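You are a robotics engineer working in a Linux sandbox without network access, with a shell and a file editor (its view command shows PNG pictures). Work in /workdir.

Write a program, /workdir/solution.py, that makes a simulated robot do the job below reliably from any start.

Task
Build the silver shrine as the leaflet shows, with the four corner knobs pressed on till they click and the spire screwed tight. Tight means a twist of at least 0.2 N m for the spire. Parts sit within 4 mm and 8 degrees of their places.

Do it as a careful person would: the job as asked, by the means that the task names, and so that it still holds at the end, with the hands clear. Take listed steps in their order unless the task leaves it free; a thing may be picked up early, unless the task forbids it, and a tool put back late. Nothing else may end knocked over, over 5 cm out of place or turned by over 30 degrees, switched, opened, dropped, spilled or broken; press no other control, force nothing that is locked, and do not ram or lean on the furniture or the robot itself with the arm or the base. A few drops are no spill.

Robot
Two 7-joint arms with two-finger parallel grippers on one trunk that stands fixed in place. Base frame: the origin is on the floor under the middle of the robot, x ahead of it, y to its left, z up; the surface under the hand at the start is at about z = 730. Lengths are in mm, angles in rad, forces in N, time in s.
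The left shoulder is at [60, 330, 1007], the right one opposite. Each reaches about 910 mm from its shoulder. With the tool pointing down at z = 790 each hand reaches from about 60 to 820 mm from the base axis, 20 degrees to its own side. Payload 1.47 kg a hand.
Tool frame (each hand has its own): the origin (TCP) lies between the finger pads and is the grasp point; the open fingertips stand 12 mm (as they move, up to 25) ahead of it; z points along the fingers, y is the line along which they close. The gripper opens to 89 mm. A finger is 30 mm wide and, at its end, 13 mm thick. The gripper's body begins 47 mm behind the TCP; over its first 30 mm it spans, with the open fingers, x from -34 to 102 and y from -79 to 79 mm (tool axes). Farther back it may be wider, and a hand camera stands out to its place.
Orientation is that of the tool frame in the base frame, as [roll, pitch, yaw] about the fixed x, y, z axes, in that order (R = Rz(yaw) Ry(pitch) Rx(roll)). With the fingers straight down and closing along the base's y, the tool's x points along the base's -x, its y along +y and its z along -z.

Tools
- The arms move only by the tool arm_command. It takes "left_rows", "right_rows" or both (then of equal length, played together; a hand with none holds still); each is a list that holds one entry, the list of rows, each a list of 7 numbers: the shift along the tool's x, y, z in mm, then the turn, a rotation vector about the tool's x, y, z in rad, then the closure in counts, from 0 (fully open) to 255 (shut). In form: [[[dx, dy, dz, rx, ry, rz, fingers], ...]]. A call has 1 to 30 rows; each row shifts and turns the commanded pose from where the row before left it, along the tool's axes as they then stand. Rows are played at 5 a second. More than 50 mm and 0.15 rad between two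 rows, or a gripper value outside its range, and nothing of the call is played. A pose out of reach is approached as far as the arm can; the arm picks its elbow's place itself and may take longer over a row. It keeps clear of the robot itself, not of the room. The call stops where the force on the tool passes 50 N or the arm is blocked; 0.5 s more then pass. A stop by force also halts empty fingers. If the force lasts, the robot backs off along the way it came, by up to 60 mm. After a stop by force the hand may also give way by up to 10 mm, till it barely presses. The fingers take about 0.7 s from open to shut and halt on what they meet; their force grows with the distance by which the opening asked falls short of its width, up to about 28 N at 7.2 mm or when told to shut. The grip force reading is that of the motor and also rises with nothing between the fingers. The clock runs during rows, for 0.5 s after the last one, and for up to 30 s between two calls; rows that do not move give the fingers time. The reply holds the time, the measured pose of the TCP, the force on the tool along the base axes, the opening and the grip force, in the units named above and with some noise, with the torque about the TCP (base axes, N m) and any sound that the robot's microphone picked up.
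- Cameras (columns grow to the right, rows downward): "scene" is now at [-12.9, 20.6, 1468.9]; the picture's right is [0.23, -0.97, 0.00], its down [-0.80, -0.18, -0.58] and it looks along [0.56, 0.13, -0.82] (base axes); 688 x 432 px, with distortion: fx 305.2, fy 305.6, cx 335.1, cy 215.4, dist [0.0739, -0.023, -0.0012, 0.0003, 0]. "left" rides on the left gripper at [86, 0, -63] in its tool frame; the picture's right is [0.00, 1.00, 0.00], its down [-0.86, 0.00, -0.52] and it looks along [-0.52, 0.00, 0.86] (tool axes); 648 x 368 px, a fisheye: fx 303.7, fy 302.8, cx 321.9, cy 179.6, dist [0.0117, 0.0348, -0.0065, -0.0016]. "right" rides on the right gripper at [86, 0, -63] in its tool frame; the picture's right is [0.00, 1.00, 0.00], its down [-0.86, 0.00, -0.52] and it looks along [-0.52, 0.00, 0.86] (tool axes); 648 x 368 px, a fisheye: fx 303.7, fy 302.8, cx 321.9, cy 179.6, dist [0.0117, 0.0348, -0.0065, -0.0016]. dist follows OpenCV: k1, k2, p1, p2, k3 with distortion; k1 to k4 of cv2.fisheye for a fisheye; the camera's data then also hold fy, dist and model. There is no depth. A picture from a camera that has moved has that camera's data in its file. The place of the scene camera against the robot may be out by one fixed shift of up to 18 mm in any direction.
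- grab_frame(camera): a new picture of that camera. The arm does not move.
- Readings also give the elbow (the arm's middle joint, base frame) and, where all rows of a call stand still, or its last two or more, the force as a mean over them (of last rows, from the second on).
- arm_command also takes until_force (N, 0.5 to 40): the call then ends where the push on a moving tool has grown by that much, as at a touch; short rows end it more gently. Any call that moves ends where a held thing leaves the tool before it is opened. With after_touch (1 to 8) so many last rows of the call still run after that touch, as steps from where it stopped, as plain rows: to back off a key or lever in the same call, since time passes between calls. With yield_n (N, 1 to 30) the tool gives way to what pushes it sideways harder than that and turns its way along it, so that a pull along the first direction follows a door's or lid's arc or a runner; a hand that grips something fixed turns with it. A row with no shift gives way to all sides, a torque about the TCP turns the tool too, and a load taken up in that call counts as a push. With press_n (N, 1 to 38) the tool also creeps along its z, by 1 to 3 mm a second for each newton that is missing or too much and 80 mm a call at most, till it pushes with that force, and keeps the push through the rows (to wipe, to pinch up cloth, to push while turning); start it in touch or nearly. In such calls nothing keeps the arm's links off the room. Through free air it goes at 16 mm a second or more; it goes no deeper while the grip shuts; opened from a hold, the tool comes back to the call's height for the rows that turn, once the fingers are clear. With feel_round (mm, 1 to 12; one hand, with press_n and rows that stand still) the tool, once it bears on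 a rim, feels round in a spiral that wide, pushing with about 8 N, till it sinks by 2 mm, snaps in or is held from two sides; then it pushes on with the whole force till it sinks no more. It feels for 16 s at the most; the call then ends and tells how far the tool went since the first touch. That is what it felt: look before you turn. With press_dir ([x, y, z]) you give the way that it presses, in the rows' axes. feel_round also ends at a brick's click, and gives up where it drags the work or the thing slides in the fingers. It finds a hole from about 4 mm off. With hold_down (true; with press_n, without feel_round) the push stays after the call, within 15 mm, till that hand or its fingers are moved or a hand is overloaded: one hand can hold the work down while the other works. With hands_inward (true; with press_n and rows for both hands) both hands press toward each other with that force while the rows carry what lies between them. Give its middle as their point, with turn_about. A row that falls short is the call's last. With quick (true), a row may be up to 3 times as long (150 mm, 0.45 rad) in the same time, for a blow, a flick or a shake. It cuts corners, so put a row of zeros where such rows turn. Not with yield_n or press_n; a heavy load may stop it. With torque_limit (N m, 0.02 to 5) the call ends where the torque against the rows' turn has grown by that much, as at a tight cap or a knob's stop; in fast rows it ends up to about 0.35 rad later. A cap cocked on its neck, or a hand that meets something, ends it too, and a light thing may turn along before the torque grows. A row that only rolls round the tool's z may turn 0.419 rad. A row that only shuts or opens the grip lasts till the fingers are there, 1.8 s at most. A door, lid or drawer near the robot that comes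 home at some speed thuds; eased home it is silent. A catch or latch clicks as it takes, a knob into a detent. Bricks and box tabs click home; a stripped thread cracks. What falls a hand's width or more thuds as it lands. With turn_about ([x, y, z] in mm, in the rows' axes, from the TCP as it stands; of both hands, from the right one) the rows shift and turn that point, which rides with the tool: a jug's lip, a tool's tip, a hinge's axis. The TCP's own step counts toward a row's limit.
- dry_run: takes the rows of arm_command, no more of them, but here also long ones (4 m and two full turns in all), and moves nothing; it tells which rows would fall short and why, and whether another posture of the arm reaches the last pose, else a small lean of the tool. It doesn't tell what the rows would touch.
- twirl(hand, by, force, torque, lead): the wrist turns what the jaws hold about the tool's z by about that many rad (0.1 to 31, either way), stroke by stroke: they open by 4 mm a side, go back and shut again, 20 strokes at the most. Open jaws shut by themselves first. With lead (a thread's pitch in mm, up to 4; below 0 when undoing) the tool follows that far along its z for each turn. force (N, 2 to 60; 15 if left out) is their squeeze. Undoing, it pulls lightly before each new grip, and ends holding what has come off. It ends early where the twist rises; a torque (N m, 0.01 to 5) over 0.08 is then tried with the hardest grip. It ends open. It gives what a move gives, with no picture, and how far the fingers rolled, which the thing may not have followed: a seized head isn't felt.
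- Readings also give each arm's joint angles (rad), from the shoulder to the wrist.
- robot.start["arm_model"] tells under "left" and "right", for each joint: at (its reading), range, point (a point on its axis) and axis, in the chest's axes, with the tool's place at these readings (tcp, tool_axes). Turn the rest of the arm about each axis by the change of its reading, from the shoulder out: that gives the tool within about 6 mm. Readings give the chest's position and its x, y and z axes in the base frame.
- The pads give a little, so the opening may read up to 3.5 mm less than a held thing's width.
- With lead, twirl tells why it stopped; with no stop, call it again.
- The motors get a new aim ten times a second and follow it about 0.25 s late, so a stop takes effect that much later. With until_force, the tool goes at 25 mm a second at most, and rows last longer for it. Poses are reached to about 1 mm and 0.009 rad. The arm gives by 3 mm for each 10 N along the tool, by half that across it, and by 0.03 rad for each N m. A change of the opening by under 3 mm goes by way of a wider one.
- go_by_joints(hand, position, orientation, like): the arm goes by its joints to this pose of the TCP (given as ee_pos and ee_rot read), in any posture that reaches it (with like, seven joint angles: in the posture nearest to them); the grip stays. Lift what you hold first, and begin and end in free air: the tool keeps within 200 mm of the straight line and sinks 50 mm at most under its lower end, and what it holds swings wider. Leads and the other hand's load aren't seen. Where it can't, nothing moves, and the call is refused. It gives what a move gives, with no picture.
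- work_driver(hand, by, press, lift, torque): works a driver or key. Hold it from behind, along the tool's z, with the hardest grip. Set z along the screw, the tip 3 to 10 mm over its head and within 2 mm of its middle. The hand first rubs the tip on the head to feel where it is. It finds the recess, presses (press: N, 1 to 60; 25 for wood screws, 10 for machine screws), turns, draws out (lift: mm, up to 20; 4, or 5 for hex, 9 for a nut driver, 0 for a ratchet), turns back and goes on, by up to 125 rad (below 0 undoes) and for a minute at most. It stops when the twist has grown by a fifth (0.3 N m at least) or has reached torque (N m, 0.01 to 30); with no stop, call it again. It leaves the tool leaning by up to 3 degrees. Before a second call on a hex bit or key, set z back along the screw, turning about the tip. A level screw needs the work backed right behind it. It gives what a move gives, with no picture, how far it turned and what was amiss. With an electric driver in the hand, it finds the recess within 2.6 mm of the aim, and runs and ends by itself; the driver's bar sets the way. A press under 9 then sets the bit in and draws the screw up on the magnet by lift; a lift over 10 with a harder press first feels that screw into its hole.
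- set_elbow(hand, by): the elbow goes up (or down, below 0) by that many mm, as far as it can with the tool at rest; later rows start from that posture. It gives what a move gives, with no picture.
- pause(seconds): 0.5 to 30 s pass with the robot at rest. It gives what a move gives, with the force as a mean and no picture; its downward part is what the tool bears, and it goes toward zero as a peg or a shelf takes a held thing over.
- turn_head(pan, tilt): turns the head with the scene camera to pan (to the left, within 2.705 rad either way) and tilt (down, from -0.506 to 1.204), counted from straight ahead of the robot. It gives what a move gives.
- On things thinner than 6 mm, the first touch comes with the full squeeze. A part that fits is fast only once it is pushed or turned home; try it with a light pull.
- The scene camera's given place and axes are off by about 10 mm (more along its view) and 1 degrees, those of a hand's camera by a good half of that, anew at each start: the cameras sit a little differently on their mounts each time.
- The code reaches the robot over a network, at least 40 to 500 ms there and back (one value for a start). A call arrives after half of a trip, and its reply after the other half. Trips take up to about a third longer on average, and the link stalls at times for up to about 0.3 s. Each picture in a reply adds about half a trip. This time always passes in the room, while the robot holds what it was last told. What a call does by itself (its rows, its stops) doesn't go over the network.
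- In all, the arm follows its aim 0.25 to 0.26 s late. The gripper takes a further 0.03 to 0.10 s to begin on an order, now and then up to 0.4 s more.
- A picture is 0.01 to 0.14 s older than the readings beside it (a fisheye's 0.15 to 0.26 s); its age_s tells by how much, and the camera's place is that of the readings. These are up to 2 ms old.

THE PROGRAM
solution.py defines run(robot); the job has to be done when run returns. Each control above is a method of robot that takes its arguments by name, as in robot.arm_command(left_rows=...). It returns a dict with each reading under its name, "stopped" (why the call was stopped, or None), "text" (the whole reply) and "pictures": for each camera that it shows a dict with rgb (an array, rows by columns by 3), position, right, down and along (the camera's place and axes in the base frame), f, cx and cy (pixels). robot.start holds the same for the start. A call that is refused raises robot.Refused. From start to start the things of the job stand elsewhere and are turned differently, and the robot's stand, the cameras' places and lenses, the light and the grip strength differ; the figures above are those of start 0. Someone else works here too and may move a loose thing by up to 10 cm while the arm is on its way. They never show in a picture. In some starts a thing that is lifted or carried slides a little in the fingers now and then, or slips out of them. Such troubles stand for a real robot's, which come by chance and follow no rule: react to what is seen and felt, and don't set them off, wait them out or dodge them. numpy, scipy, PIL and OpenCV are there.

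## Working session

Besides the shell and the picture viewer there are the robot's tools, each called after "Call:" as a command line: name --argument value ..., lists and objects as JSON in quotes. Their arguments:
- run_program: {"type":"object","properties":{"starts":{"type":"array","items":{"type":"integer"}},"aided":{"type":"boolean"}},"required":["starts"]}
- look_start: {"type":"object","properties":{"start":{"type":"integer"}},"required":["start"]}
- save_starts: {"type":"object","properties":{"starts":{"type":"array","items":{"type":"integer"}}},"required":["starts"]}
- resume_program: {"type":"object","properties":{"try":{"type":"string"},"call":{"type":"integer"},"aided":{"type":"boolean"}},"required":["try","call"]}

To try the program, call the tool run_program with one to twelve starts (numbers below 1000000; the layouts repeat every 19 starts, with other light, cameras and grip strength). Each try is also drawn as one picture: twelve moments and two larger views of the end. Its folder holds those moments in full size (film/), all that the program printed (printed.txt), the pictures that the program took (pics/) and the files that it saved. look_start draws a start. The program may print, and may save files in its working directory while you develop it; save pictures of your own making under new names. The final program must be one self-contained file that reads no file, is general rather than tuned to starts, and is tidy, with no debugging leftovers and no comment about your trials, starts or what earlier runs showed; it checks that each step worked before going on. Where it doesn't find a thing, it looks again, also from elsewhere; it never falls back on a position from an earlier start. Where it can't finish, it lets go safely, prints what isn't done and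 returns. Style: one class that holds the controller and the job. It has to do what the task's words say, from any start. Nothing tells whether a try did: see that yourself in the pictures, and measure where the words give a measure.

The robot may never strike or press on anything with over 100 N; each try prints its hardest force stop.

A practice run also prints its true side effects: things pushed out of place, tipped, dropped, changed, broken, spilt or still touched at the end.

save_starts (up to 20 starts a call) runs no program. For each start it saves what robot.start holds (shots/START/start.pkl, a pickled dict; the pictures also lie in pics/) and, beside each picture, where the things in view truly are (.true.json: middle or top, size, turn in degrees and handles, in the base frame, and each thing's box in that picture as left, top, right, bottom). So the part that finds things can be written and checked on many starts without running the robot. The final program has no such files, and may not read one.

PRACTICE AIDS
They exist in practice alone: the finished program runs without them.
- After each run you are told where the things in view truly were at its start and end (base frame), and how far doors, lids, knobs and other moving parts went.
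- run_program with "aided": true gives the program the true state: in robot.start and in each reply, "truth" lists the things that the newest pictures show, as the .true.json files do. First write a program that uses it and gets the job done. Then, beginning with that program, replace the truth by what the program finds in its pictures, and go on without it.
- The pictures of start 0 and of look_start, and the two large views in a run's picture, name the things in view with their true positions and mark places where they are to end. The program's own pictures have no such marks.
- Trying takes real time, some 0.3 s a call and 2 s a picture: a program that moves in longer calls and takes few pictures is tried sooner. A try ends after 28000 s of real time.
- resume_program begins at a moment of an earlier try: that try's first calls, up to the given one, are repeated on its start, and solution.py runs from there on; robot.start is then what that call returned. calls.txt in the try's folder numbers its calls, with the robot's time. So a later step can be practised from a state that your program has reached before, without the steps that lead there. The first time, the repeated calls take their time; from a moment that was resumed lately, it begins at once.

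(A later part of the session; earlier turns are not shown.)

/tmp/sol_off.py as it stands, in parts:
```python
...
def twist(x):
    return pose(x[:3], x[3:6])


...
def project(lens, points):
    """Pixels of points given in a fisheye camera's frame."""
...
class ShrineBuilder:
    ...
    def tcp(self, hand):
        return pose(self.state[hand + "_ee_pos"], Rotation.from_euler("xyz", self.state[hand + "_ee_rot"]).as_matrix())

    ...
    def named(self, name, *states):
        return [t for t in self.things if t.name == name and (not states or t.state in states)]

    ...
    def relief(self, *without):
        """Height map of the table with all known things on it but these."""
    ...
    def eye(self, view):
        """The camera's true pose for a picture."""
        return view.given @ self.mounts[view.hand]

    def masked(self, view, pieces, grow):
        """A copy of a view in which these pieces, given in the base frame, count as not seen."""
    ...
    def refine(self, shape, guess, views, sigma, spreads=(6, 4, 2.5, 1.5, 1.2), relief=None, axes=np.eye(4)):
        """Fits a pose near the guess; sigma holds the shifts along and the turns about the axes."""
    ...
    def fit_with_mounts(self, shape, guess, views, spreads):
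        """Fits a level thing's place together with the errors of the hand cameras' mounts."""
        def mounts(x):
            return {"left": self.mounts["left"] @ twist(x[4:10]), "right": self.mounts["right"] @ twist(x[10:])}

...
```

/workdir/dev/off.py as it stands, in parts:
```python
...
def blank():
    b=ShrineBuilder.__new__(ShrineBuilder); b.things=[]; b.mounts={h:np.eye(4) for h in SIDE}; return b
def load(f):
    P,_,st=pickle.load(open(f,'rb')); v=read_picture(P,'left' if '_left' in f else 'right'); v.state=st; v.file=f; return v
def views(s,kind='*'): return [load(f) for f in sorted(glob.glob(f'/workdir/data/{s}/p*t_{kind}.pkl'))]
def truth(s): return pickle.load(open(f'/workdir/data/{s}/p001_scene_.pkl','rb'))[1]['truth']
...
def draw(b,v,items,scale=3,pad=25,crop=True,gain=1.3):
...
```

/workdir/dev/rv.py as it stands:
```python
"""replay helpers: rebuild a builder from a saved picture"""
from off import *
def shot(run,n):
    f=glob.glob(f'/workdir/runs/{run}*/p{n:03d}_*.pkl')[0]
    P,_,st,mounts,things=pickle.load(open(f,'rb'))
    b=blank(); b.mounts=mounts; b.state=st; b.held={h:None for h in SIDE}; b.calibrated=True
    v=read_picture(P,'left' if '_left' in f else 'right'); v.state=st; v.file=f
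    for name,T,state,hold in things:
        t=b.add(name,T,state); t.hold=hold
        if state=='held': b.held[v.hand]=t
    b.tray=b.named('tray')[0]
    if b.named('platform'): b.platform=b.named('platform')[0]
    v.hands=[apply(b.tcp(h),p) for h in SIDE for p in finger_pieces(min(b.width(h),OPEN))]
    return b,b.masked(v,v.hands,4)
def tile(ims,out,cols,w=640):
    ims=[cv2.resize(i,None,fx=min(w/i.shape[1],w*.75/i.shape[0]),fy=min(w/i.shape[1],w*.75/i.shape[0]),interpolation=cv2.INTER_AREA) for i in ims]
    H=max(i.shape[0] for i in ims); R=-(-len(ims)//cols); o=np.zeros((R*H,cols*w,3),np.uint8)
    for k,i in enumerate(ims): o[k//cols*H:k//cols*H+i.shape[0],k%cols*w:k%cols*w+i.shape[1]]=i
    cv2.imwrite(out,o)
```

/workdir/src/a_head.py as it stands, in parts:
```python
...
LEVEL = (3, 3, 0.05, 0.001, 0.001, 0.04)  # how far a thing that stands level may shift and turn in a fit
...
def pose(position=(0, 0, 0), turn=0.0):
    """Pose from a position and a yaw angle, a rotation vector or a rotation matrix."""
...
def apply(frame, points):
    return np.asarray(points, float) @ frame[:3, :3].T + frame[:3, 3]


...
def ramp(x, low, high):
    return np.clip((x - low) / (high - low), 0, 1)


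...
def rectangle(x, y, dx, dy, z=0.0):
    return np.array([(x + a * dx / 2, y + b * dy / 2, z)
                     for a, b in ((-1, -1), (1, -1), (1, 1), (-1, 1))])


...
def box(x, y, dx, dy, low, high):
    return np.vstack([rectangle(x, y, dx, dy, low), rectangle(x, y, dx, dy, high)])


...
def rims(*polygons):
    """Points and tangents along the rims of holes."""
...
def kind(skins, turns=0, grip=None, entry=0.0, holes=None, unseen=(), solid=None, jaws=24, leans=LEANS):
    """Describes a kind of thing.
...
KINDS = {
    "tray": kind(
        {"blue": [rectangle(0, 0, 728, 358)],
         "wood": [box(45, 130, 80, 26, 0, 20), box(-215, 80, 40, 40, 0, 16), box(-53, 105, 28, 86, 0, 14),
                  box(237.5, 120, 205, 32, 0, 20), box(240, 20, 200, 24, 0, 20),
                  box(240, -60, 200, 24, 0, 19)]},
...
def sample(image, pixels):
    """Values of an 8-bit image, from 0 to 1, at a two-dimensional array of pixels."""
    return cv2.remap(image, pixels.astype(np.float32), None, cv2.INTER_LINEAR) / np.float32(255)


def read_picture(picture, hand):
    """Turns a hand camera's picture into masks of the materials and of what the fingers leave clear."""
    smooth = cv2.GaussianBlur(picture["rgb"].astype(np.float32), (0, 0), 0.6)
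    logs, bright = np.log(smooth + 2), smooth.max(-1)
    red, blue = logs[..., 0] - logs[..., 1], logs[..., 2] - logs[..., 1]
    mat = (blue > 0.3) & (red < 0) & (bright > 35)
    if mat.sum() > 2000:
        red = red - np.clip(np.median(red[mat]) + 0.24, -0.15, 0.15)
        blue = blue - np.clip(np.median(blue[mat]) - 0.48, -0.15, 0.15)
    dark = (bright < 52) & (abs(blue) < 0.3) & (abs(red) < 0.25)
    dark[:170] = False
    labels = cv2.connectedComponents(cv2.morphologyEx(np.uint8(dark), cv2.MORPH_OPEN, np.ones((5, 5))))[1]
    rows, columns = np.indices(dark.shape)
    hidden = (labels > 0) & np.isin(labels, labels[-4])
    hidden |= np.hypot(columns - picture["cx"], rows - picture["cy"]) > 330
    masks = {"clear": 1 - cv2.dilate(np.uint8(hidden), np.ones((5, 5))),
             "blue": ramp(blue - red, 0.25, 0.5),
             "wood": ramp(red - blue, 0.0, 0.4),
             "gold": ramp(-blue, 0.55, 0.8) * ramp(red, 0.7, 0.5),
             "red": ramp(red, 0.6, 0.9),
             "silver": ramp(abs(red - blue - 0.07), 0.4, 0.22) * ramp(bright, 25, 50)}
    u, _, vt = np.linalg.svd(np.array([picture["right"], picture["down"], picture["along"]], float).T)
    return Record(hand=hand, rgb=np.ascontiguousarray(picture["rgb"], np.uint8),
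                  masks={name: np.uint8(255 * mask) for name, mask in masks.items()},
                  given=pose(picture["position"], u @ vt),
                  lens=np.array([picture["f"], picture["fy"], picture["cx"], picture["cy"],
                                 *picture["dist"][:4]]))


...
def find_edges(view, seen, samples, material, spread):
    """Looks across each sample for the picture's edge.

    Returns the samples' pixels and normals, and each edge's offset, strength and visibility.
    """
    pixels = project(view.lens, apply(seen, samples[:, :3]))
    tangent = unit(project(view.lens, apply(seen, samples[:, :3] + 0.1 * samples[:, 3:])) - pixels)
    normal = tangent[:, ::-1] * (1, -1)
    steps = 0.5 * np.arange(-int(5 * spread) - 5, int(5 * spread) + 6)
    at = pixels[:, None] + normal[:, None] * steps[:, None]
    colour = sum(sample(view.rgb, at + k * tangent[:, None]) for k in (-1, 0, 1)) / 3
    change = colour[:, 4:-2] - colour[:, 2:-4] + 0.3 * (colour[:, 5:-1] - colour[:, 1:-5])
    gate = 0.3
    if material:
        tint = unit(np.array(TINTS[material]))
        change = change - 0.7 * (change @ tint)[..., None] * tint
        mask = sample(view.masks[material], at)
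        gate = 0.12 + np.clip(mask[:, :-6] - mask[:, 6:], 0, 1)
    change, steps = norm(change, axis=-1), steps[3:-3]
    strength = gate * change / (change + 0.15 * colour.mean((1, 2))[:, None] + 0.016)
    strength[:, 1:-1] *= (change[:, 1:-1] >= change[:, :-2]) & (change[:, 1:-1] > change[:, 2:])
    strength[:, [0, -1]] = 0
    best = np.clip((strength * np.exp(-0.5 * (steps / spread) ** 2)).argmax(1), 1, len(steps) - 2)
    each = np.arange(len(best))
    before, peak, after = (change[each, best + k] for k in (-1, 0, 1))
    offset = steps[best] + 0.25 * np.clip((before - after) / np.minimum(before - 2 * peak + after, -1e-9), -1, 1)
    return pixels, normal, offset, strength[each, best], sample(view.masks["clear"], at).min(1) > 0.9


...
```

View /tmp/a.png

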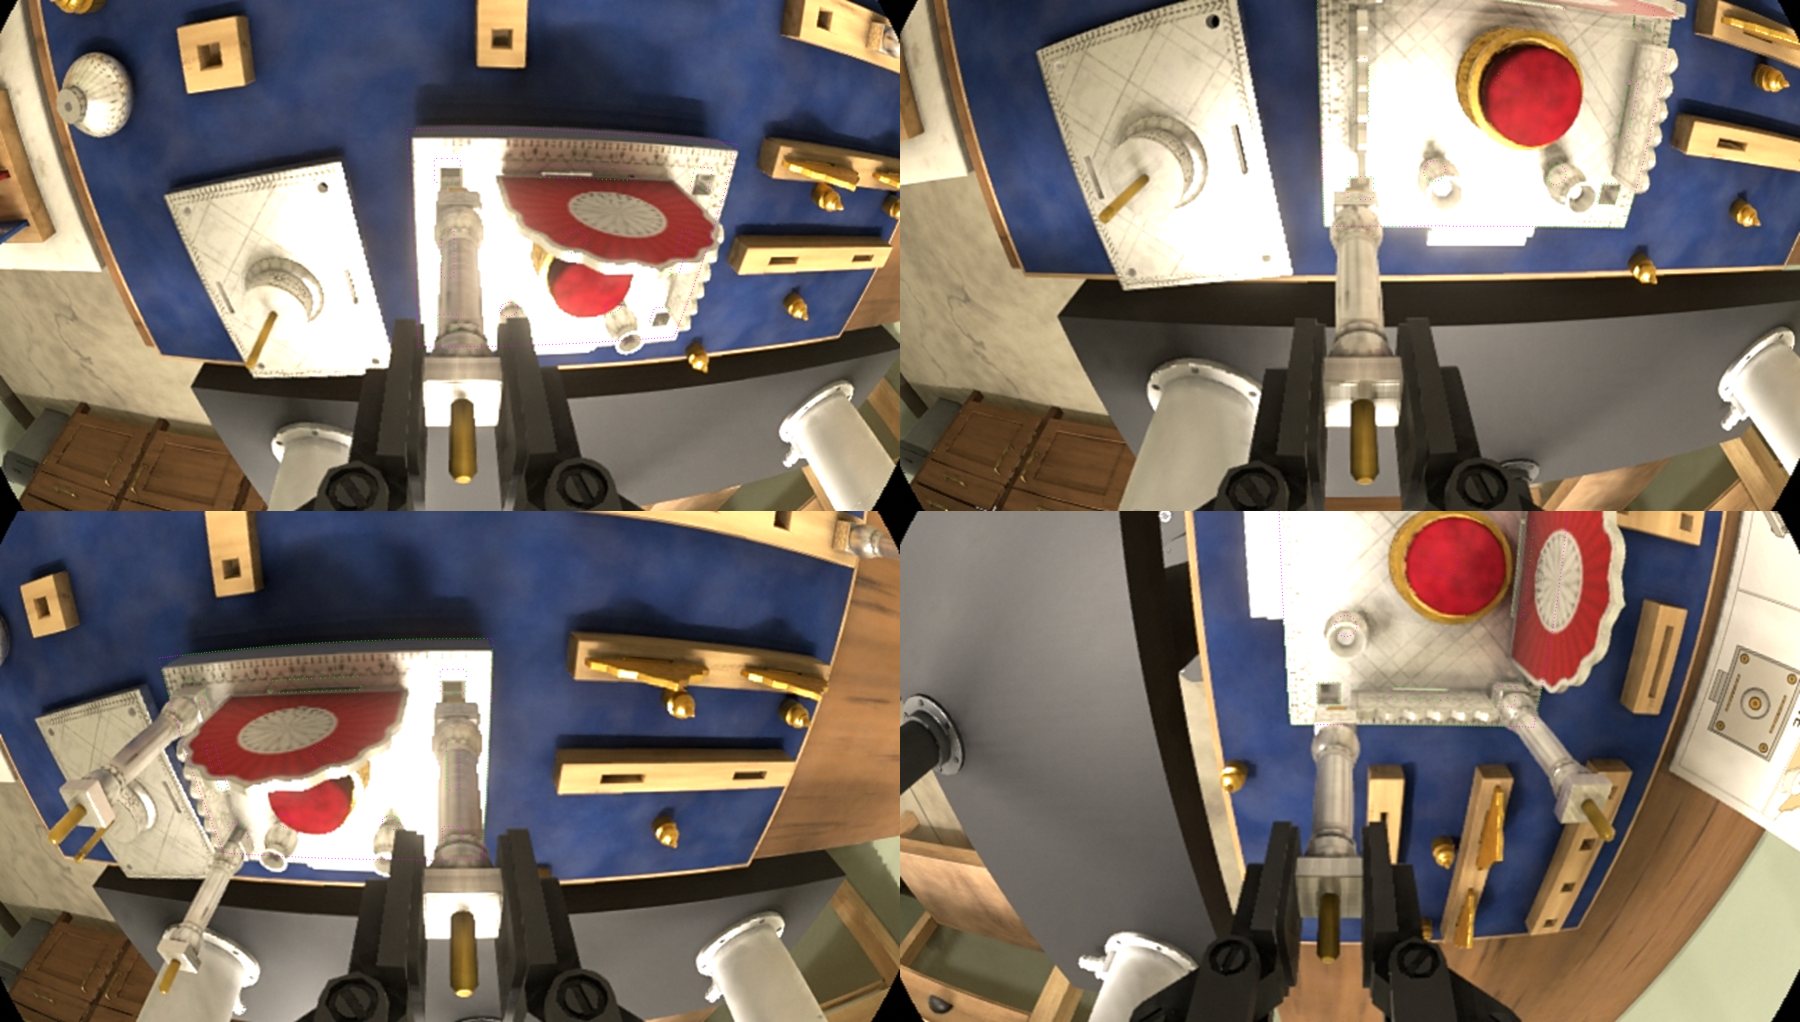

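```bash
cd /workdir/dev && cat > r1.py <<'E'
from rv import *
ims=[]
for n,name in ((32,'seat'),(33,'seat'),(35,'cushion'),(36,'cushion'),(63,'platform'),(64,'platform')):
    b,v=shot('019',n); t=b.named(name)[0]
    ims.append(draw(b,v,[(t.kind,t.pose)],scale=8 if name!='platform' else 4,pad=25))
tile(ims,'/tmp/a.png',3,620)
E
python3 r1.py
```

```text
(no output)
```

View /tmp/a.png

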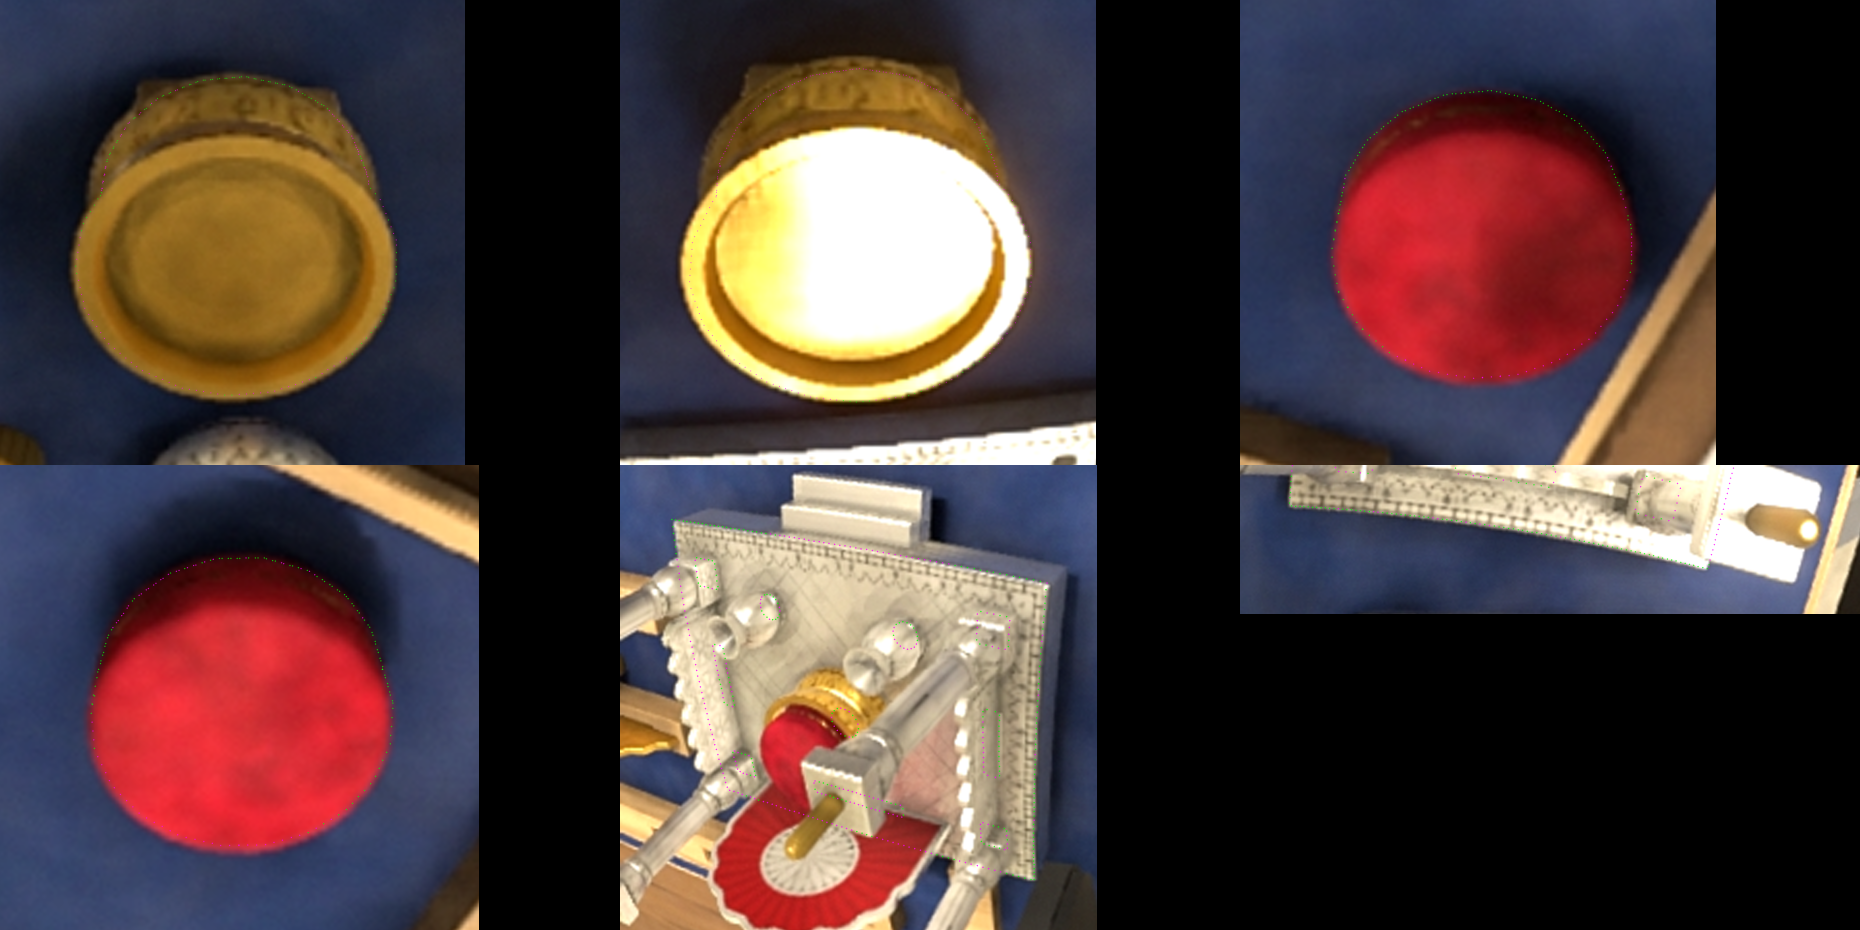

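```bash
cd /workdir && cat dev/e7.py | cut -c1-220 | head -70; for r in 016 017 018; do echo == $r; tail -22 runs/${r}_start15/printed.txt | cut -c1-330; done
```

```text
def run(robot):
    m=Y(robot); L,R='left','right'
    m.closure[L]=255
    def show(n):
        r=m.state; print(n,np.round(r['left_ee_pos'],1),'yaw %.0f'%np.degrees(r['left_ee_rot'][2]),'M',r['left_moment'][2],'w',r['left_width'],r['text'].split('head pan')[1][22:].replace('\n','; ')[:120],tr())
    def tr(): 
        t=robot.grab_frame(camera='right')['truth']
        return len(t),[(t['name'][:6],t['centre'][2],t['yaw']) for t in t if t['name'] in ('spire','canopy')]
    robot.turn_head(pan=-2,tilt=0); robot.grab_frame(camera='scene'); robot.grab_frame(camera='left'); m.line(R,up(m.tcp(R),60)); T=m.tcp(R); T[:3,:3]=rot([0.45,0,0])@T[:3,:3]; m.line(R,T); m.pic(R,'side')
    show('start')
    for i in range(14):
        m.play(L,[[0,0,0,0,0,0.04,255]]); show('step')
    m.grip(L,36); m.line(L,tool((352.4,111.6,991.5),0.8)); show('set')
    for t,f in ((0.25,60),(0.3,60)):
        m.call('twirl',hand=L,by=1.5,force=f,torque=t,lead=1); show('twirl %.2f'%t)
        if m.state.get('heard'): break
        m.closure[L]=counts(38); m.line(L,tool((352.4,111.6,991.5),0.8))
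    m.grip(L,0)
    m.play(L,[[0,0,0,0,0,0.4,255]]*5); show('fast')
    for i in range(6):
        m.play(L,[[0,0,0,0,0,-0.06,255]]); show('undo')
== 016
step [352.2 112.4 988.3] yaw -20 F [0.06, 0.83, 0.42] M [-0.01, 0.02, 0.1] w 25.5 28.2 1041.9  [('shrine', 763.0, -90.0), ('canopy', 929.0, 88.0)]
step [352.6 112.1 988.3] yaw -25 F [0.01, 0.94, -0.2] M [0.02, 0.0, 0.22] w 25.5 27.9 1043.5  [('shrine', 763.0, -90.0), ('canopy', 929.0, 89.0)]
step [352.4 111.8 988.3] yaw -31 F [0.66, 2.3, 0.03] M [-0.01, 0.0, 0.26] w 25.5 28.0 1045.2  [('shrine', 763.0, -90.0), ('canopy', 929.0, 89.0)]
step [352.4 112.2 988.2] yaw -37 F [0.35, 0.8, -0.1] M [0.01, -0.01, 0.16] w 25.7 28.1 1046.8  [('shrine', 763.0, -90.0), ('canopy', 929.0, 89.0)]
step [352.5 112.4 988.2] yaw -43 F [0.06, 0.02, -0.18] M [-0.03, 0.0, 0.09] w 25.7 27.7 1048.6  [('shrine', 763.0, -90.0), ('canopy', 929.0, 89.0)]
step [352.2 112.  988.2] yaw -48 F [0.85, 1.77, -0.21] M [0.0, -0.04, 0.12] w 25.1 27.9 1050.3  [('shrine', 763.0, -90.0), ('canopy', 929.0, 89.0)]
step [352.8 112.1 988.2] yaw -54 F [0.43, 0.65, -0.06] M [-0.01, -0.01, 0.11] w 25.4 28.2 1052.0  [('shrine', 763.0, -90.0), ('canopy', 929.0, 89.0)]
step [352.9 112.4 988.1] yaw -60 F [0.05, 0.15, 0.06] M [0.01, 0.0, 0.12] w 25.4 27.7 1053.6  [('shrine', 763.0, -90.0), ('canopy', 929.0, 89.0)]
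set [351.2 111.6 989.8] yaw 46 F [0.2, 0.0, 0.5] M [-0.03, -0.02, 0.01] w 36.6 0.2 1059.2  [('shrine', 763.0, -90.0), ('canopy', 929.0, 89.0)]
twirl 0.25 [351.5 111.9 989.6] yaw 25 F [0.1, -0.1, -0.16] M [-0.01, 0.0, 0.0] w 38.5 0.0 1076.0 ; fingers rolled: 0.855; strokes: 2; stopped: the twist at the wrist rose to the torque asked for [('shrine', 763.0, -90.0), ('canopy', 929.0, 90.0)]
twirl 0.30 [352.4 111.7 991.2] yaw -40 F [0.12, 0.12, 0.07] M [-0.02, 0.0, 0.0] w 38.9 0.0 1086.0 ; fingers rolled: 1.501; strokes: 2 [('shrine', 763.0, -90.0), ('canopy', 929.0, 90.0)]
twirl 0.40 [351.8 112.6 991.5] yaw -40 F [0.03, -0.14, -0.12] M [0.03, 0.02, 0.01] w 38.9 0.0 1097.5 ; fingers rolled: 1.501; strokes: 2 [('shrine', 763.0, -90.0), ('canopy', 929.0, 90.0)]
undo [352.1 111.1 990.6] yaw 49 F [0.47, 0.11, -0.04] M [0.07, 0.06, -0.22] w 25.5 27.8 1104.1  [('shrine', 763.0, -90.0), ('canopy', 929.0, 91.0)]
undo [351.8 111.2 990.7] yaw 51 F [0.2, -0.08, -0.27] M [-0.03, -0.04, -0.11] w 25.5 28.0 1106.5  [('shrine', 763.0, -90.0), ('canopy', 929.0, 91.0)]
undo [352.3 111.2 990.9] yaw 54 F [-0.6, -0.05, -3.03] M [0.0, -0.03, -0.13] w 25.5 28.4 1108.2  [('shrine', 763.0, -90.0), ('canopy', 929.0, 91.0)]
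undo [352.5 111.  991. ] yaw 57 F [-0.38, -0.17, -0.57] M [0.04, 0.05, -0.11] w 25.5 27.8 1109.8  [('shrine', 763.0, -90.0), ('canopy', 929.0, 91.0)]
undo [352.4 111.  991.1] yaw 60 F [0.14, 0.64, -0.06] M [-0.01, -0.01, -0.12] w 25.1 28.2 1111.5  [('shrine', 763.0, -90.0), ('canopy', 929.0, 91.0)]
undo [352.4 111.  991.2] yaw 63 F [-0.15, -0.19, -0.11] M [-0.01, -0.01, -0.12] w 25.7 27.5 1113.1  [('shrine', 763.0, -90.0), ('canopy', 929.0, 91.0)]
undo [352.5 111.1 991.2] yaw 66 F [-0.2, -0.08, -0.42] M [0.03, -0.02, -0.16] w 25.7 28.0 1114.7  [('shrine', 763.0, -90.0), ('canopy', 929.0, 92.0)]
undo [352.4 111.1 991.3] yaw 68 F [-0.11, 0.14, -0.1] M [-0.05, -0.02, -0.16] w 25.7 28.1 1116.4  [('shrine', 763.0, -90.0), ('canopy', 929.0, 92.0)]
undo [352.3 111.3 991.4] yaw 72 F [-0.15, -0.36, 0.03] M [-0.06, 0.03, -0.13] w 25.7 28.5 1118.8  [('shrine', 763.0, -90.0), ('canopy', 929.0, 92.0)]
undo [352.4 111.7 991.3] yaw 74 F [0.08, -0.16, 2.57] M [-0.03, 0.01, -0.17] w 25.3 27.9 1120.4  [('shrine', 763.0, -90.0), ('canopy', 929.0, 92.0)]
== 017
step [352.4 111.5 988. ] yaw -2 M 0.2 w 25.6  (16, [('canopy', 929.0, 89.0)])
step [352.3 111.5 988. ] yaw -5 M 0.19 w 25.6  (16, [('canopy', 929.0, 89.0)])
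step [352.4 111.6 987.9] yaw -7 M 0.21 w 25.6  (16, [('canopy', 929.0, 89.0)])
step [352.5 111.6 987.9] yaw -10 M 0.22 w 25.6  (16, [('canopy', 929.0, 89.0)])
step [352.6 111.6 987.9] yaw -12 M 0.15 w 25.6  (16, [('canopy', 929.0, 89.0)])
step [352.6 111.7 987.9] yaw -14 M 0.17 w 25.1  (16, [('canopy', 929.0, 89.0)])
step [352.6 111.6 987.9] yaw -16 M 0.17 w 25.1  (16, [('canopy', 929.0, 89.0)])
step [352.7 111.4 987.9] yaw -19 M 0.18 w 25.6  (16, [('canopy', 929.0, 89.0)])
set [351.5 112.5 990.9] yaw 46 M -0.02 w 36.1  (16, [('canopy', 929.0, 90.0)])
twirl 0.25 [351.7 112.3 991.1] yaw 36 M -0.01 w 38.3 ; fingers rolled: 0.663; strokes: 2; stopped: the twist at the wrist rose to the torque asked for (16, [('canopy', 929.0, 91.0)])
twirl 0.30 [352.7 111.5 991.9] yaw -40 M 0.03 w 39.0 ; fingers rolled: 1.501; strokes: 2 (16, [('canopy', 929.0, 89.0)])
fast [353.  111.3 991.8] yaw -69 M 0.14 w 25.7  (16, [('canopy', 929.0, 89.0)])
undo [352.3 111.3 991.8] yaw -66 M -0.18 w 25.7  (16, [('canopy', 929.0, 92.0)])
undo [352.4 111.4 991.8] yaw -62 M -0.17 w 25.7  (16, [('canopy', 929.0, 92.0)])
undo [353.2 111.5 991.8] yaw -59 M -0.17 w 25.2  (16, [('canopy', 929.0, 92.0)])
undo [353.2 111.5 991.8] yaw -56 M -0.21 w 25.4  (16, [('canopy', 929.0, 92.0)])
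undo [352.5 111.4 991.7] yaw -52 M -0.16 w 25.4  (16, [('canopy', 929.0, 92.0)])
undo [352.9 111.3 991.7] yaw -48 M -0.17 w 25.4  (16, [('canopy', 929.0, 92.0)])
undo [352.9 111.3 991.6] yaw -45 M -0.23 w 25.2  (16, [('canopy', 929.0, 92.0)])
undo [352.8 111.5 991.6] yaw -42 M -0.19 w 25.2  (16, [('canopy', 929.0, 92.0)])
undo [352.9 111.5 991.6] yaw -39 M -0.19 w 25.6  (16, [('canopy', 929.0, 92.0)])
undo [352.5 110.7 991.5] yaw -35 M -0.15 w 25.6  (16, [('canopy', 929.0, 92.0)])
== 018
step [352.3 111.7 987.9] yaw 25 M 0.18 w 25.7  (16, [('canopy', 929.0, 90.0), ('spire', 985.0, 60.0)])
step [352.2 111.9 988. ] yaw 23 M 0.16 w 25.7  (16, [('canopy', 929.0, 90.0), ('spire', 985.0, 58.0)])
step [352.2 112.  988. ] yaw 21 M 0.16 w 25.7  (16, [('canopy', 929.0, 90.0), ('spire', 985.0, 56.0)])
step [351.7 111.2 988. ] yaw 18 M 0.17 w 25.5  (16, [('canopy', 929.0, 89.0), ('spire', 985.0, 55.0)])
step [351.7 111.5 988. ] yaw 16 M 0.24 w 25.5  (16, [('canopy', 929.0, 89.0), ('spire', 985.0, 55.0)])
step [352.4 111.5 987.8] yaw 14 M 0.19 w 25.5  (16, [('canopy', 929.0, 89.0), ('spire', 985.0, 54.0)])
step [352.6 111.5 987.9] yaw 12 M 0.19 w 25.5 ard: pop (16, [('canopy', 929.0, 89.0), ('spire', 985.0, 54.0)])
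step [352.5 111.6 987.9] yaw 9 M 0.23 w 25.5  (16, [('canopy', 929.0, 89.0), ('spire', 985.0, 53.0)])
step [352.3 111.5 987.9] yaw 7 M 0.16 w 25.5  (16, [('canopy', 929.0, 89.0), ('spire', 985.0, 53.0)])
step [352.6 111.5 987.8] yaw 4 M 0.13 w 25.5 ard: snap (16, [('canopy', 929.0, 89.0), ('spire', 985.0, 53.0)])
step [352.3 111.8 987.7] yaw 2 M 0.12 w 25.1  (16, [('canopy', 929.0, 89.0), ('spire', 985.0, 53.0)])
step [352.3 111.8 987.7] yaw -0 M 0.14 w 25.1  (16, [('canopy', 929.0, 89.0), ('spire', 985.0, 53.0)])
set [351.6 111.2 991.1] yaw 46 M -0.02 w 36.3  (16, [('canopy', 929.0, 90.0), ('spire', 985.0, 54.0)])
twirl 0.25 [351.3 111.2 990.7] yaw 15 M 0.02 w 38.8 ngers rolled: 0.838; strokes: 2; stopped: the twist at the wrist rose to the torque asked for (16, [('canopy', 929.0, 90.0), ('spire', 985.0, 53.0)])
twirl 0.30 [353.2 111.7 991.7] yaw -40 M -0.01 w 38.8 ngers rolled: 1.501; strokes: 2 (16, [('canopy', 929.0, 90.0), ('spire', 985.0, 52.0)])
fast [352.5 111.7 991.2] yaw -68 M 0.2 w 25.5 ard: pop (16, [('canopy', 929.0, 88.0), ('spire', 985.0, 49.0)])
undo [352.5 111.7 990.8] yaw -66 M -0.16 w 25.5  (16, [('canopy', 929.0, 90.0), ('spire', 985.0, 51.0)])
undo [352.8 111.8 990.8] yaw -62 M -0.17 w 25.2  (16, [('canopy', 929.0, 91.0), ('spire', 985.0, 52.0)])
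undo [351.9 111.6 991.1] yaw -59 M -0.16 w 25.2 ard: pop, snap, pop (16, [('canopy', 929.0, 92.0), ('spire', 985.0, 53.0)])
undo [351.6 111.2 991.4] yaw -55 M -0.17 w 25.8  (16, [('canopy', 929.0, 93.0), ('spire', 986.0, 55.0)])
undo [351.5 111.1 991.4] yaw -52 M -0.19 w 25.8  (16, [('canopy', 929.0, 93.0), ('spire', 986.0, 55.0)])
undo [351.9 110.9 991.5] yaw -48 M -0.18 w 25.8  (16, [('canopy', 929.0, 93.0)])
```

```bash
cd /workdir && cat dev/t1.py | cut -c1-200; python3 - <<'E'
import re
p='src/a_head.py'; s=open(p).read()
s=s.replace('''             "silver": ramp(abs(red - blue - 0.07), 0.4, 0.22) * ramp(bright, 25, 50)}''','''             "silver": ramp(abs(red - blue - 0.07), 0.4, 0.22) * ramp(bright, 25, 50),
             "glare": ramp(smooth[..., :2].min(-1), 215, 235)}''')
s=s.replace('''        mask = sample(view.masks[material], at)
''','''        mask = sample(view.masks[material], at)
        if material == "gold":
            mask = np.maximum(mask, sample(view.masks["glare"], at))
''')
open(p,'w').write(s)
E
cd dev && cat > r1.py <<'E'
from rv import *
ims=[]
b,v1=shot('019',32); b,v2=shot('019',33); t=b.named('seat')[0]; print(v2.rgb.max((0,1)))
for sp in ((2,1.5,1.2),(6,4,2.5,1.5,1.2)):
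    f=b.refine(t.kind,t.pose,[v1,v2],LEVEL,sp,relief=b.relief(t)); print(f.score,f.scores,f.pose[:3,3]-t.pose[:3,3])
    ims+=[draw(b,v,[(t.kind,f.pose)],scale=8,gain=1) for v in (v1,v2)]
tile(ims,'/tmp/a.png',4,450)
import copy
K=KINDS['platform']
K2=kind({'silver':[box(0,0,190,150,-36,0)]},turns=1,holes=np.vstack([K.holes,rims(rectangle(0,0,190,150))]))
for n in (31,34,38,41,44,47,50,53,56,59,62):
    b,v=shot('019',n); part=b.held[v.hand]; base=b.platform
    v=b.masked(v,[apply(b.tcp(v.hand)@part.hold,p) for p in part.kind.pieces],6); R=b.relief(base); o=''
    for k in (K,K2):
      for sp in ((2,1.5,1.2),(6,4,2.5,1.5,1.2)):
        f=b.refine(k,base.pose,[v],(3,3,.4,.002,.002,.02),sp,relief=R); o+='%.2f %s  '%(f.score,f.pose[:2,3])
    print(n,v.hand,o)
E
python3 r1.py
```

```text
from off import *
for s in map(int,sys.argv[1:]):
    t0=time.time(); b=blank(); V=views(s,'survey'); tr=truth(s)
    P=[t for t in tr if t['name']=='shrine platform'][0]; Tp=pose(P['centre'],np.radians(P['yaw']))@pose((0,11,18))
    A=[t for t in tr if t['name']=='red arch'][0]; Tt=pose((*A['centre'][:2],745),np.radians(A['yaw']))@pose((-45,-130,0))
    F=sorted([b.fit_with_mounts(KINDS['tray'],g,V,(16,10,6,4,2.5,1.5)) for g in b.scan('tray',V,745)[:2]],key=lambda f:-f.score)
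    print(s,'tray',' | '.join('%.2f %s %d'%(f.score,np.round((inv(Tt)@f.pose)[:3,3]),np.degrees(rotvec(inv(Tt)@f.pose)[2])) for f in F),end=' ')
    b.mounts=F[0].mounts
    out=[b.refine(KINDS['platform'],g,V,(10,10,.5,.003,.003,.08),(8,5,3,2,1.5,1.2)) for g in b.scan('platform',V,781)]
    out.sort(key=lambda o:-o.score)
    print('plat',' | '.join('%.2f %s %d'%(f.score,np.round((inv(Tp)@f.pose)[:3,3]),np.degrees(rotvec(inv(Tp)@f.pose)[2])) for f in out[:3]),'%.1fs'%(time.time()-t0))
    W=views(s,'cal'); f=b.fit_with_mounts(KINDS['platform'],out[0].pose,W,(12,8,5,3,2,1.5,1.2,1.2)); c=pickle.load(open(f'/workdir/data/cal{s}.pkl','rb'))
    print('     cal %.2f min %.2f'%(f.score,min(f.scores)),(inv(Tp)@f.pose)[:3,3],[(inv(twist(c[h][:6]))@f.mounts[h])[:3,3] for h in c],'%.1fs'%(time.time()-t0))
[255 255 255]
0.30459828114760645 [np.float64(0.34398253536593243), np.float64(0.2692399729160427)] [ 0.53  0.89 -0.01]
0.303635319831531 [np.float64(0.336602183995779), np.float64(0.274023490515857)] [ 0.53  0.88 -0.01]
31 right 0.37 [353.61 111.16]  0.37 [353.61 111.16]  0.31 [353.51 110.98]  0.31 [353.51 110.98]  
34 left 0.52 [353.63 112.48]  0.52 [353.63 112.48]  0.45 [353.81 112.49]  0.45 [353.81 112.49]  
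38 left 0.36 [353.19 112.33]  0.43 [355.22 112.35]  0.41 [352.59 112.24]  0.40 [352.58 112.24]  
41 left 0.14 [354.93 115.76]  0.25 [347.47 116.49]  0.04 [355.3  113.12]  0.23 [347.55 116.46]  
44 right 0.36 [347.62 115.28]  0.36 [347.62 115.28]  0.31 [347.68 115.25]  0.31 [347.68 115.25]  
47 right 0.41 [347.66 116.23]  0.41 [347.66 116.23]  0.32 [347.96 116.18]  0.34 [348.9  116.15]  
50 right 0.29 [347.72 116.02]  0.29 [347.73 116.03]  0.25 [348.17 115.94]  0.26 [348.85 116.11]  
53 left 0.22 [347.39 116.23]  0.27 [352.05 118.94]  0.26 [345.25 115.87]  0.26 [345.   115.89]  
56 left 0.32 [347.79 116.23]  0.32 [347.78 116.23]  0.27 [347.64 116.22]  0.27 [347.64 116.22]  
59 left 0.17 [347.11 116.72]  0.30 [353.18 116.73]  0.24 [345.05 116.97]  0.27 [343.41 116.76]  
62 right 0.22 [352.56 116.03]  0.39 [347.11 115.98]  0.21 [352.59 116.06]  0.33 [347.19 116.02]  
```

View /tmp/a.png

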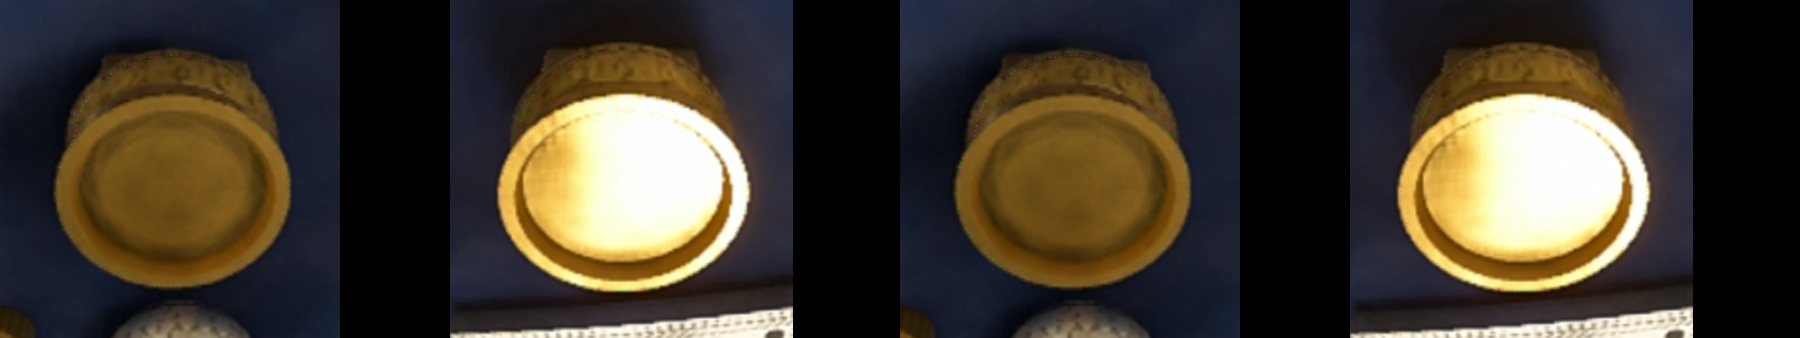

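```bash
cd /workdir/dev && cat > r1.py <<'E'
from rv import *
ims=[]
bb,_=shot('019',29)
for n in (53,59,63,38,8,13):
    b,v=shot('019',n); b.mounts=bb.mounts
    T=bb.platform.pose.copy()
    if n>40: T[:2,3]=(347.5,116.2)
    im=cv2.resize(v.rgb[:,:,::-1],None,fx=5,fy=5,interpolation=cv2.INTER_CUBIC); im=(255*(im/255.)**.6).astype(np.uint8); U=[]
    for z,c in ((0,(0,255,0)),(-12,(0,0,255)),(-24,(0,255,255)),(-36,(255,0,255))):
        uv=project(v.lens,apply(inv(b.eye(v))@T,rims(rectangle(0,0,190,150,z))[::3,:3])); U.append(uv)
        for a in uv: cv2.circle(im,tuple(((a+.5)*5-.5).round().astype(int).tolist()),2,c,-1)
    U=np.vstack(U); a=np.maximum(U.min(0)-15,0).astype(int)*5; c=(U.max(0)+15).astype(int)*5; ims.append(im[a[1]:c[1],a[0]:c[0]])
tile(ims,'/tmp/a.png',3,660)
E
python3 r1.py
```

```text
(no output)
```

View /tmp/a.png

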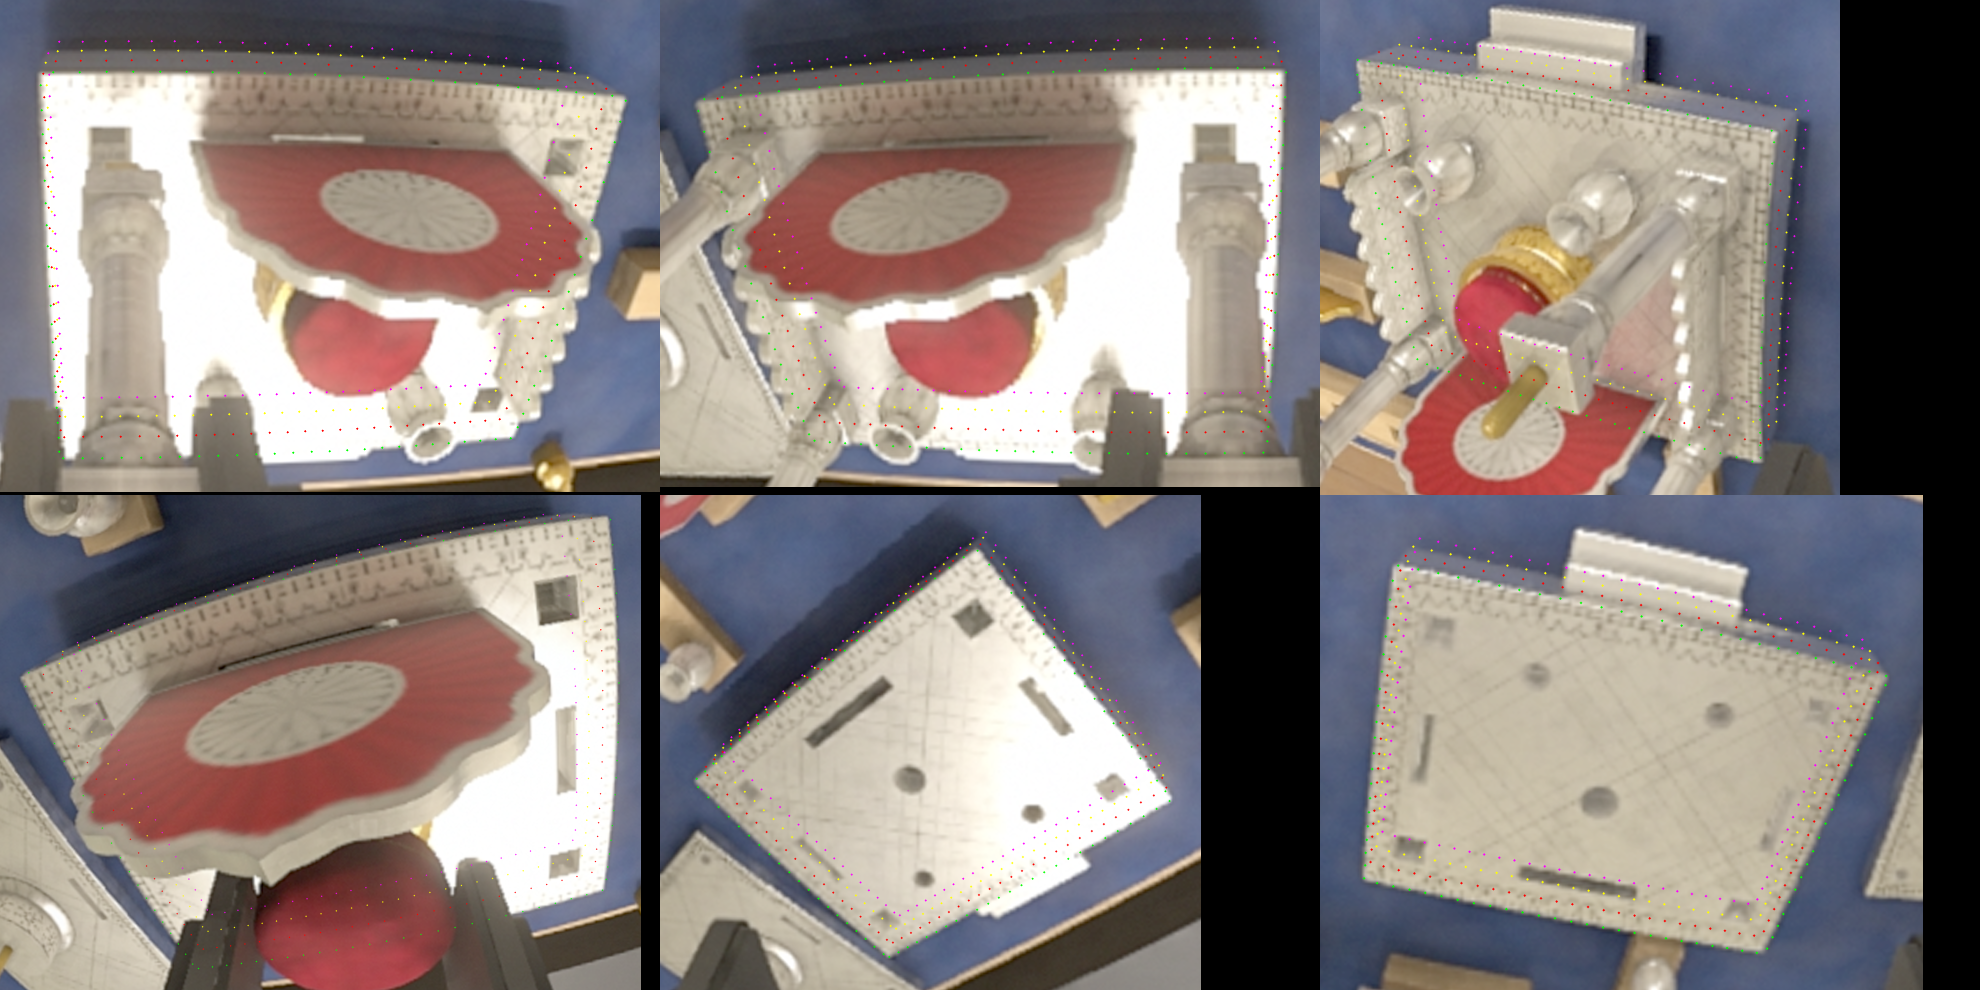

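```bash
cd /workdir/dev && cat > r1.py <<'E'
from rv import *
K=KINDS['platform']
K2=kind({'silver':[box(0,0,190,150,-24,0)]},turns=1,holes=np.vstack([K.holes,rims(rectangle(0,0,190,150))]))
for n in (31,34,38,41,44,47,50,53,56,59,62):
    b,v=shot('019',n); part=b.held[v.hand]; base=b.platform
    v=b.masked(v,[apply(b.tcp(v.hand)@part.hold,p) for p in part.kind.pieces],6); R=b.relief(base); o=''
    for k in (K2,):
      for sp in ((2,1.5,1.2),(3.5,2.5,1.5,1.2),(6,4,2.5,1.5,1.2),(10,6,3.5,2.5,1.5,1.2)):
        f=b.refine(k,base.pose,[v],(3,3,.4,.002,.002,.02),sp,relief=R); o+='%.2f %s  '%(f.score,f.pose[:2,3])
    print(n,v.hand,o)
for s in range(0,19,2):
    b=blank(); tr=truth(s); P=[t for t in tr if t['name']=='shrine platform'][0]; Tp=pose(P['centre'],np.radians(P['yaw']))@pose((0,11,18))
    W=views(s,'cal'); c=pickle.load(open(f'/workdir/data/cal{s}.pkl','rb')); b.mounts={h:twist(c[h][:6]*.5) for h in c}
    for k in (K,K2):
        f=b.fit_with_mounts(k,Tp,W,(14,9,6,4,2.5,1.5,1.2,1.2))
        print(s,'cal %.2f min %.2f'%(f.score,min(f.scores)),(inv(Tp)@f.pose)[:3,3],[(inv(twist(c[h][:6]))@f.mounts[h])[:3,3] for h in c])
E
python3 r1.py
```

```text
31 right 0.32 [353.51 110.98]  0.32 [353.51 110.98]  0.32 [353.51 110.98]  0.32 [353.51 110.98]  
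34 left 0.45 [353.81 112.49]  0.45 [353.81 112.49]  0.45 [353.81 112.49]  0.45 [353.81 112.49]  
38 left 0.41 [353.1  112.37]  0.41 [353.1  112.37]  0.41 [353.1  112.37]  0.41 [353.1  112.37]  
41 left 0.04 [355.19 113.13]  0.14 [354.89 115.98]  0.23 [347.54 116.47]  0.23 [347.5  116.49]  
44 right 0.31 [347.68 115.24]  0.31 [347.68 115.25]  0.31 [347.68 115.24]  0.31 [347.68 115.24]  
47 right 0.37 [347.87 116.13]  0.37 [347.87 116.13]  0.37 [347.87 116.13]  0.37 [347.87 116.14]  
50 right 0.28 [347.88 116.16]  0.28 [347.88 116.16]  0.28 [347.88 116.16]  0.28 [347.89 116.16]  
53 left 0.33 [347.35 116.29]  0.33 [347.35 116.3 ]  0.33 [347.35 116.3 ]  0.33 [347.35 116.3 ]  
56 left 0.27 [347.64 116.22]  0.27 [347.64 116.22]  0.27 [347.65 116.22]  0.27 [347.64 116.22]  
59 left 0.32 [346.87 116.8 ]  0.32 [346.87 116.8 ]  0.32 [346.87 116.81]  0.32 [346.87 116.8 ]  
62 right 0.21 [352.59 116.06]  0.30 [347.57 116.22]  0.33 [347.18 116.02]  0.33 [347.18 116.02]  
0 cal 0.33 min 0.22 [ 0.11  0.06 -0.14] [array([-0.51, -0.21, -0.12]), array([-0.04, -0.13,  0.09])]
0 cal 0.29 min 0.22 [ 0.1   0.06 -0.19] [array([-0.8 ,  0.04, -0.74]), array([ 0.05, -0.14, -0.68])]
2 cal 0.36 min 0.26 [-0.33  0.43 -0.21] [array([ 0.24, -0.12, -0.17]), array([ 0.21,  0.72, -0.75])]
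2 cal 0.31 min 0.24 [-0.37  0.48 -0.23] [array([ 0.42,  0.02, -0.6 ]), array([ 0.41,  1.29, -1.31])]
4 cal 0.31 min 0.20 [ 0.24 -0.57 -0.16] [array([-0.51,  0.3 ,  0.47]), array([-0.14, -0.03, -0.33])]
4 cal 0.27 min 0.19 [ 0.24 -0.46 -0.18] [array([-0.28,  0.43, -0.32]), array([-0.1 , -0.24, -0.72])]
6 cal 0.34 min 0.21 [ 0.13 -1.   -0.15] [array([-0.75, -0.02, -0.28]), array([-0.68, -0.6 ,  0.39])]
6 cal 0.29 min 0.22 [ 0.14 -0.91 -0.22] [array([-0.79,  0.12, -1.07]), array([-0.58, -0.13, -0.09])]
8 cal 0.33 min 0.23 [-0.69  0.41 -0.06] [array([-0.31, -0.47, -0.14]), array([ 0.06, -0.23, -0.56])]
8 cal 0.28 min 0.23 [-0.66  0.48 -0.04] [array([-0.39, -0.16, -0.16]), array([ 0.29, -0.13, -0.64])]
10 cal 0.33 min 0.19 [ 0.28 -0.16 -0.09] [array([-0.2 , -0.36, -0.18]), array([ 0.4 , -0.11, -0.26])]
10 cal 0.29 min 0.20 [ 0.28 -0.14 -0.18] [array([-0.51,  0.02, -0.67]), array([ 0.32,  0.15, -0.51])]
12 cal 0.36 min 0.23 [ 0.59 -0.21 -0.17] [array([-0.23,  0.54, -0.47]), array([-0.37,  0.36,  0.68])]
12 cal 0.30 min 0.24 [ 0.59 -0.15 -0.17] [array([-0.15, -0.16, -1.21]), array([-0.36,  0.25, -0.42])]
14 cal 0.35 min 0.23 [ 0.74 -0.28 -0.09] [array([-0.44,  0.27,  0.03]), array([-0.1 ,  0.05,  0.69])]
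14 cal 0.29 min 0.23 [ 0.73 -0.26 -0.07] [array([-0.33, -0.12, -0.72]), array([-0.23, -0.15, -0.39])]
16 cal 0.32 min 0.17 [ 0.2   0.34 -0.11] [array([ 0.18, -0.69, -0.37]), array([ 0.67,  0.17, -0.89])]
16 cal 0.27 min 0.18 [ 0.25  0.43 -0.15] [array([-0.01, -0.3 , -0.57]), array([ 0.49,  0.35, -1.42])]
18 cal 0.32 min 0.14 [ 0.65  0.45 -0.1 ] [array([-0.46,  0.04, -0.03]), array([-0.24, -0.26,  0.1 ])]
18 cal 0.28 min 0.16 [ 0.65  0.42 -0.15] [array([-0.5 ,  0.26, -0.65]), array([ 0.03, -0.05, -0.45])]
```

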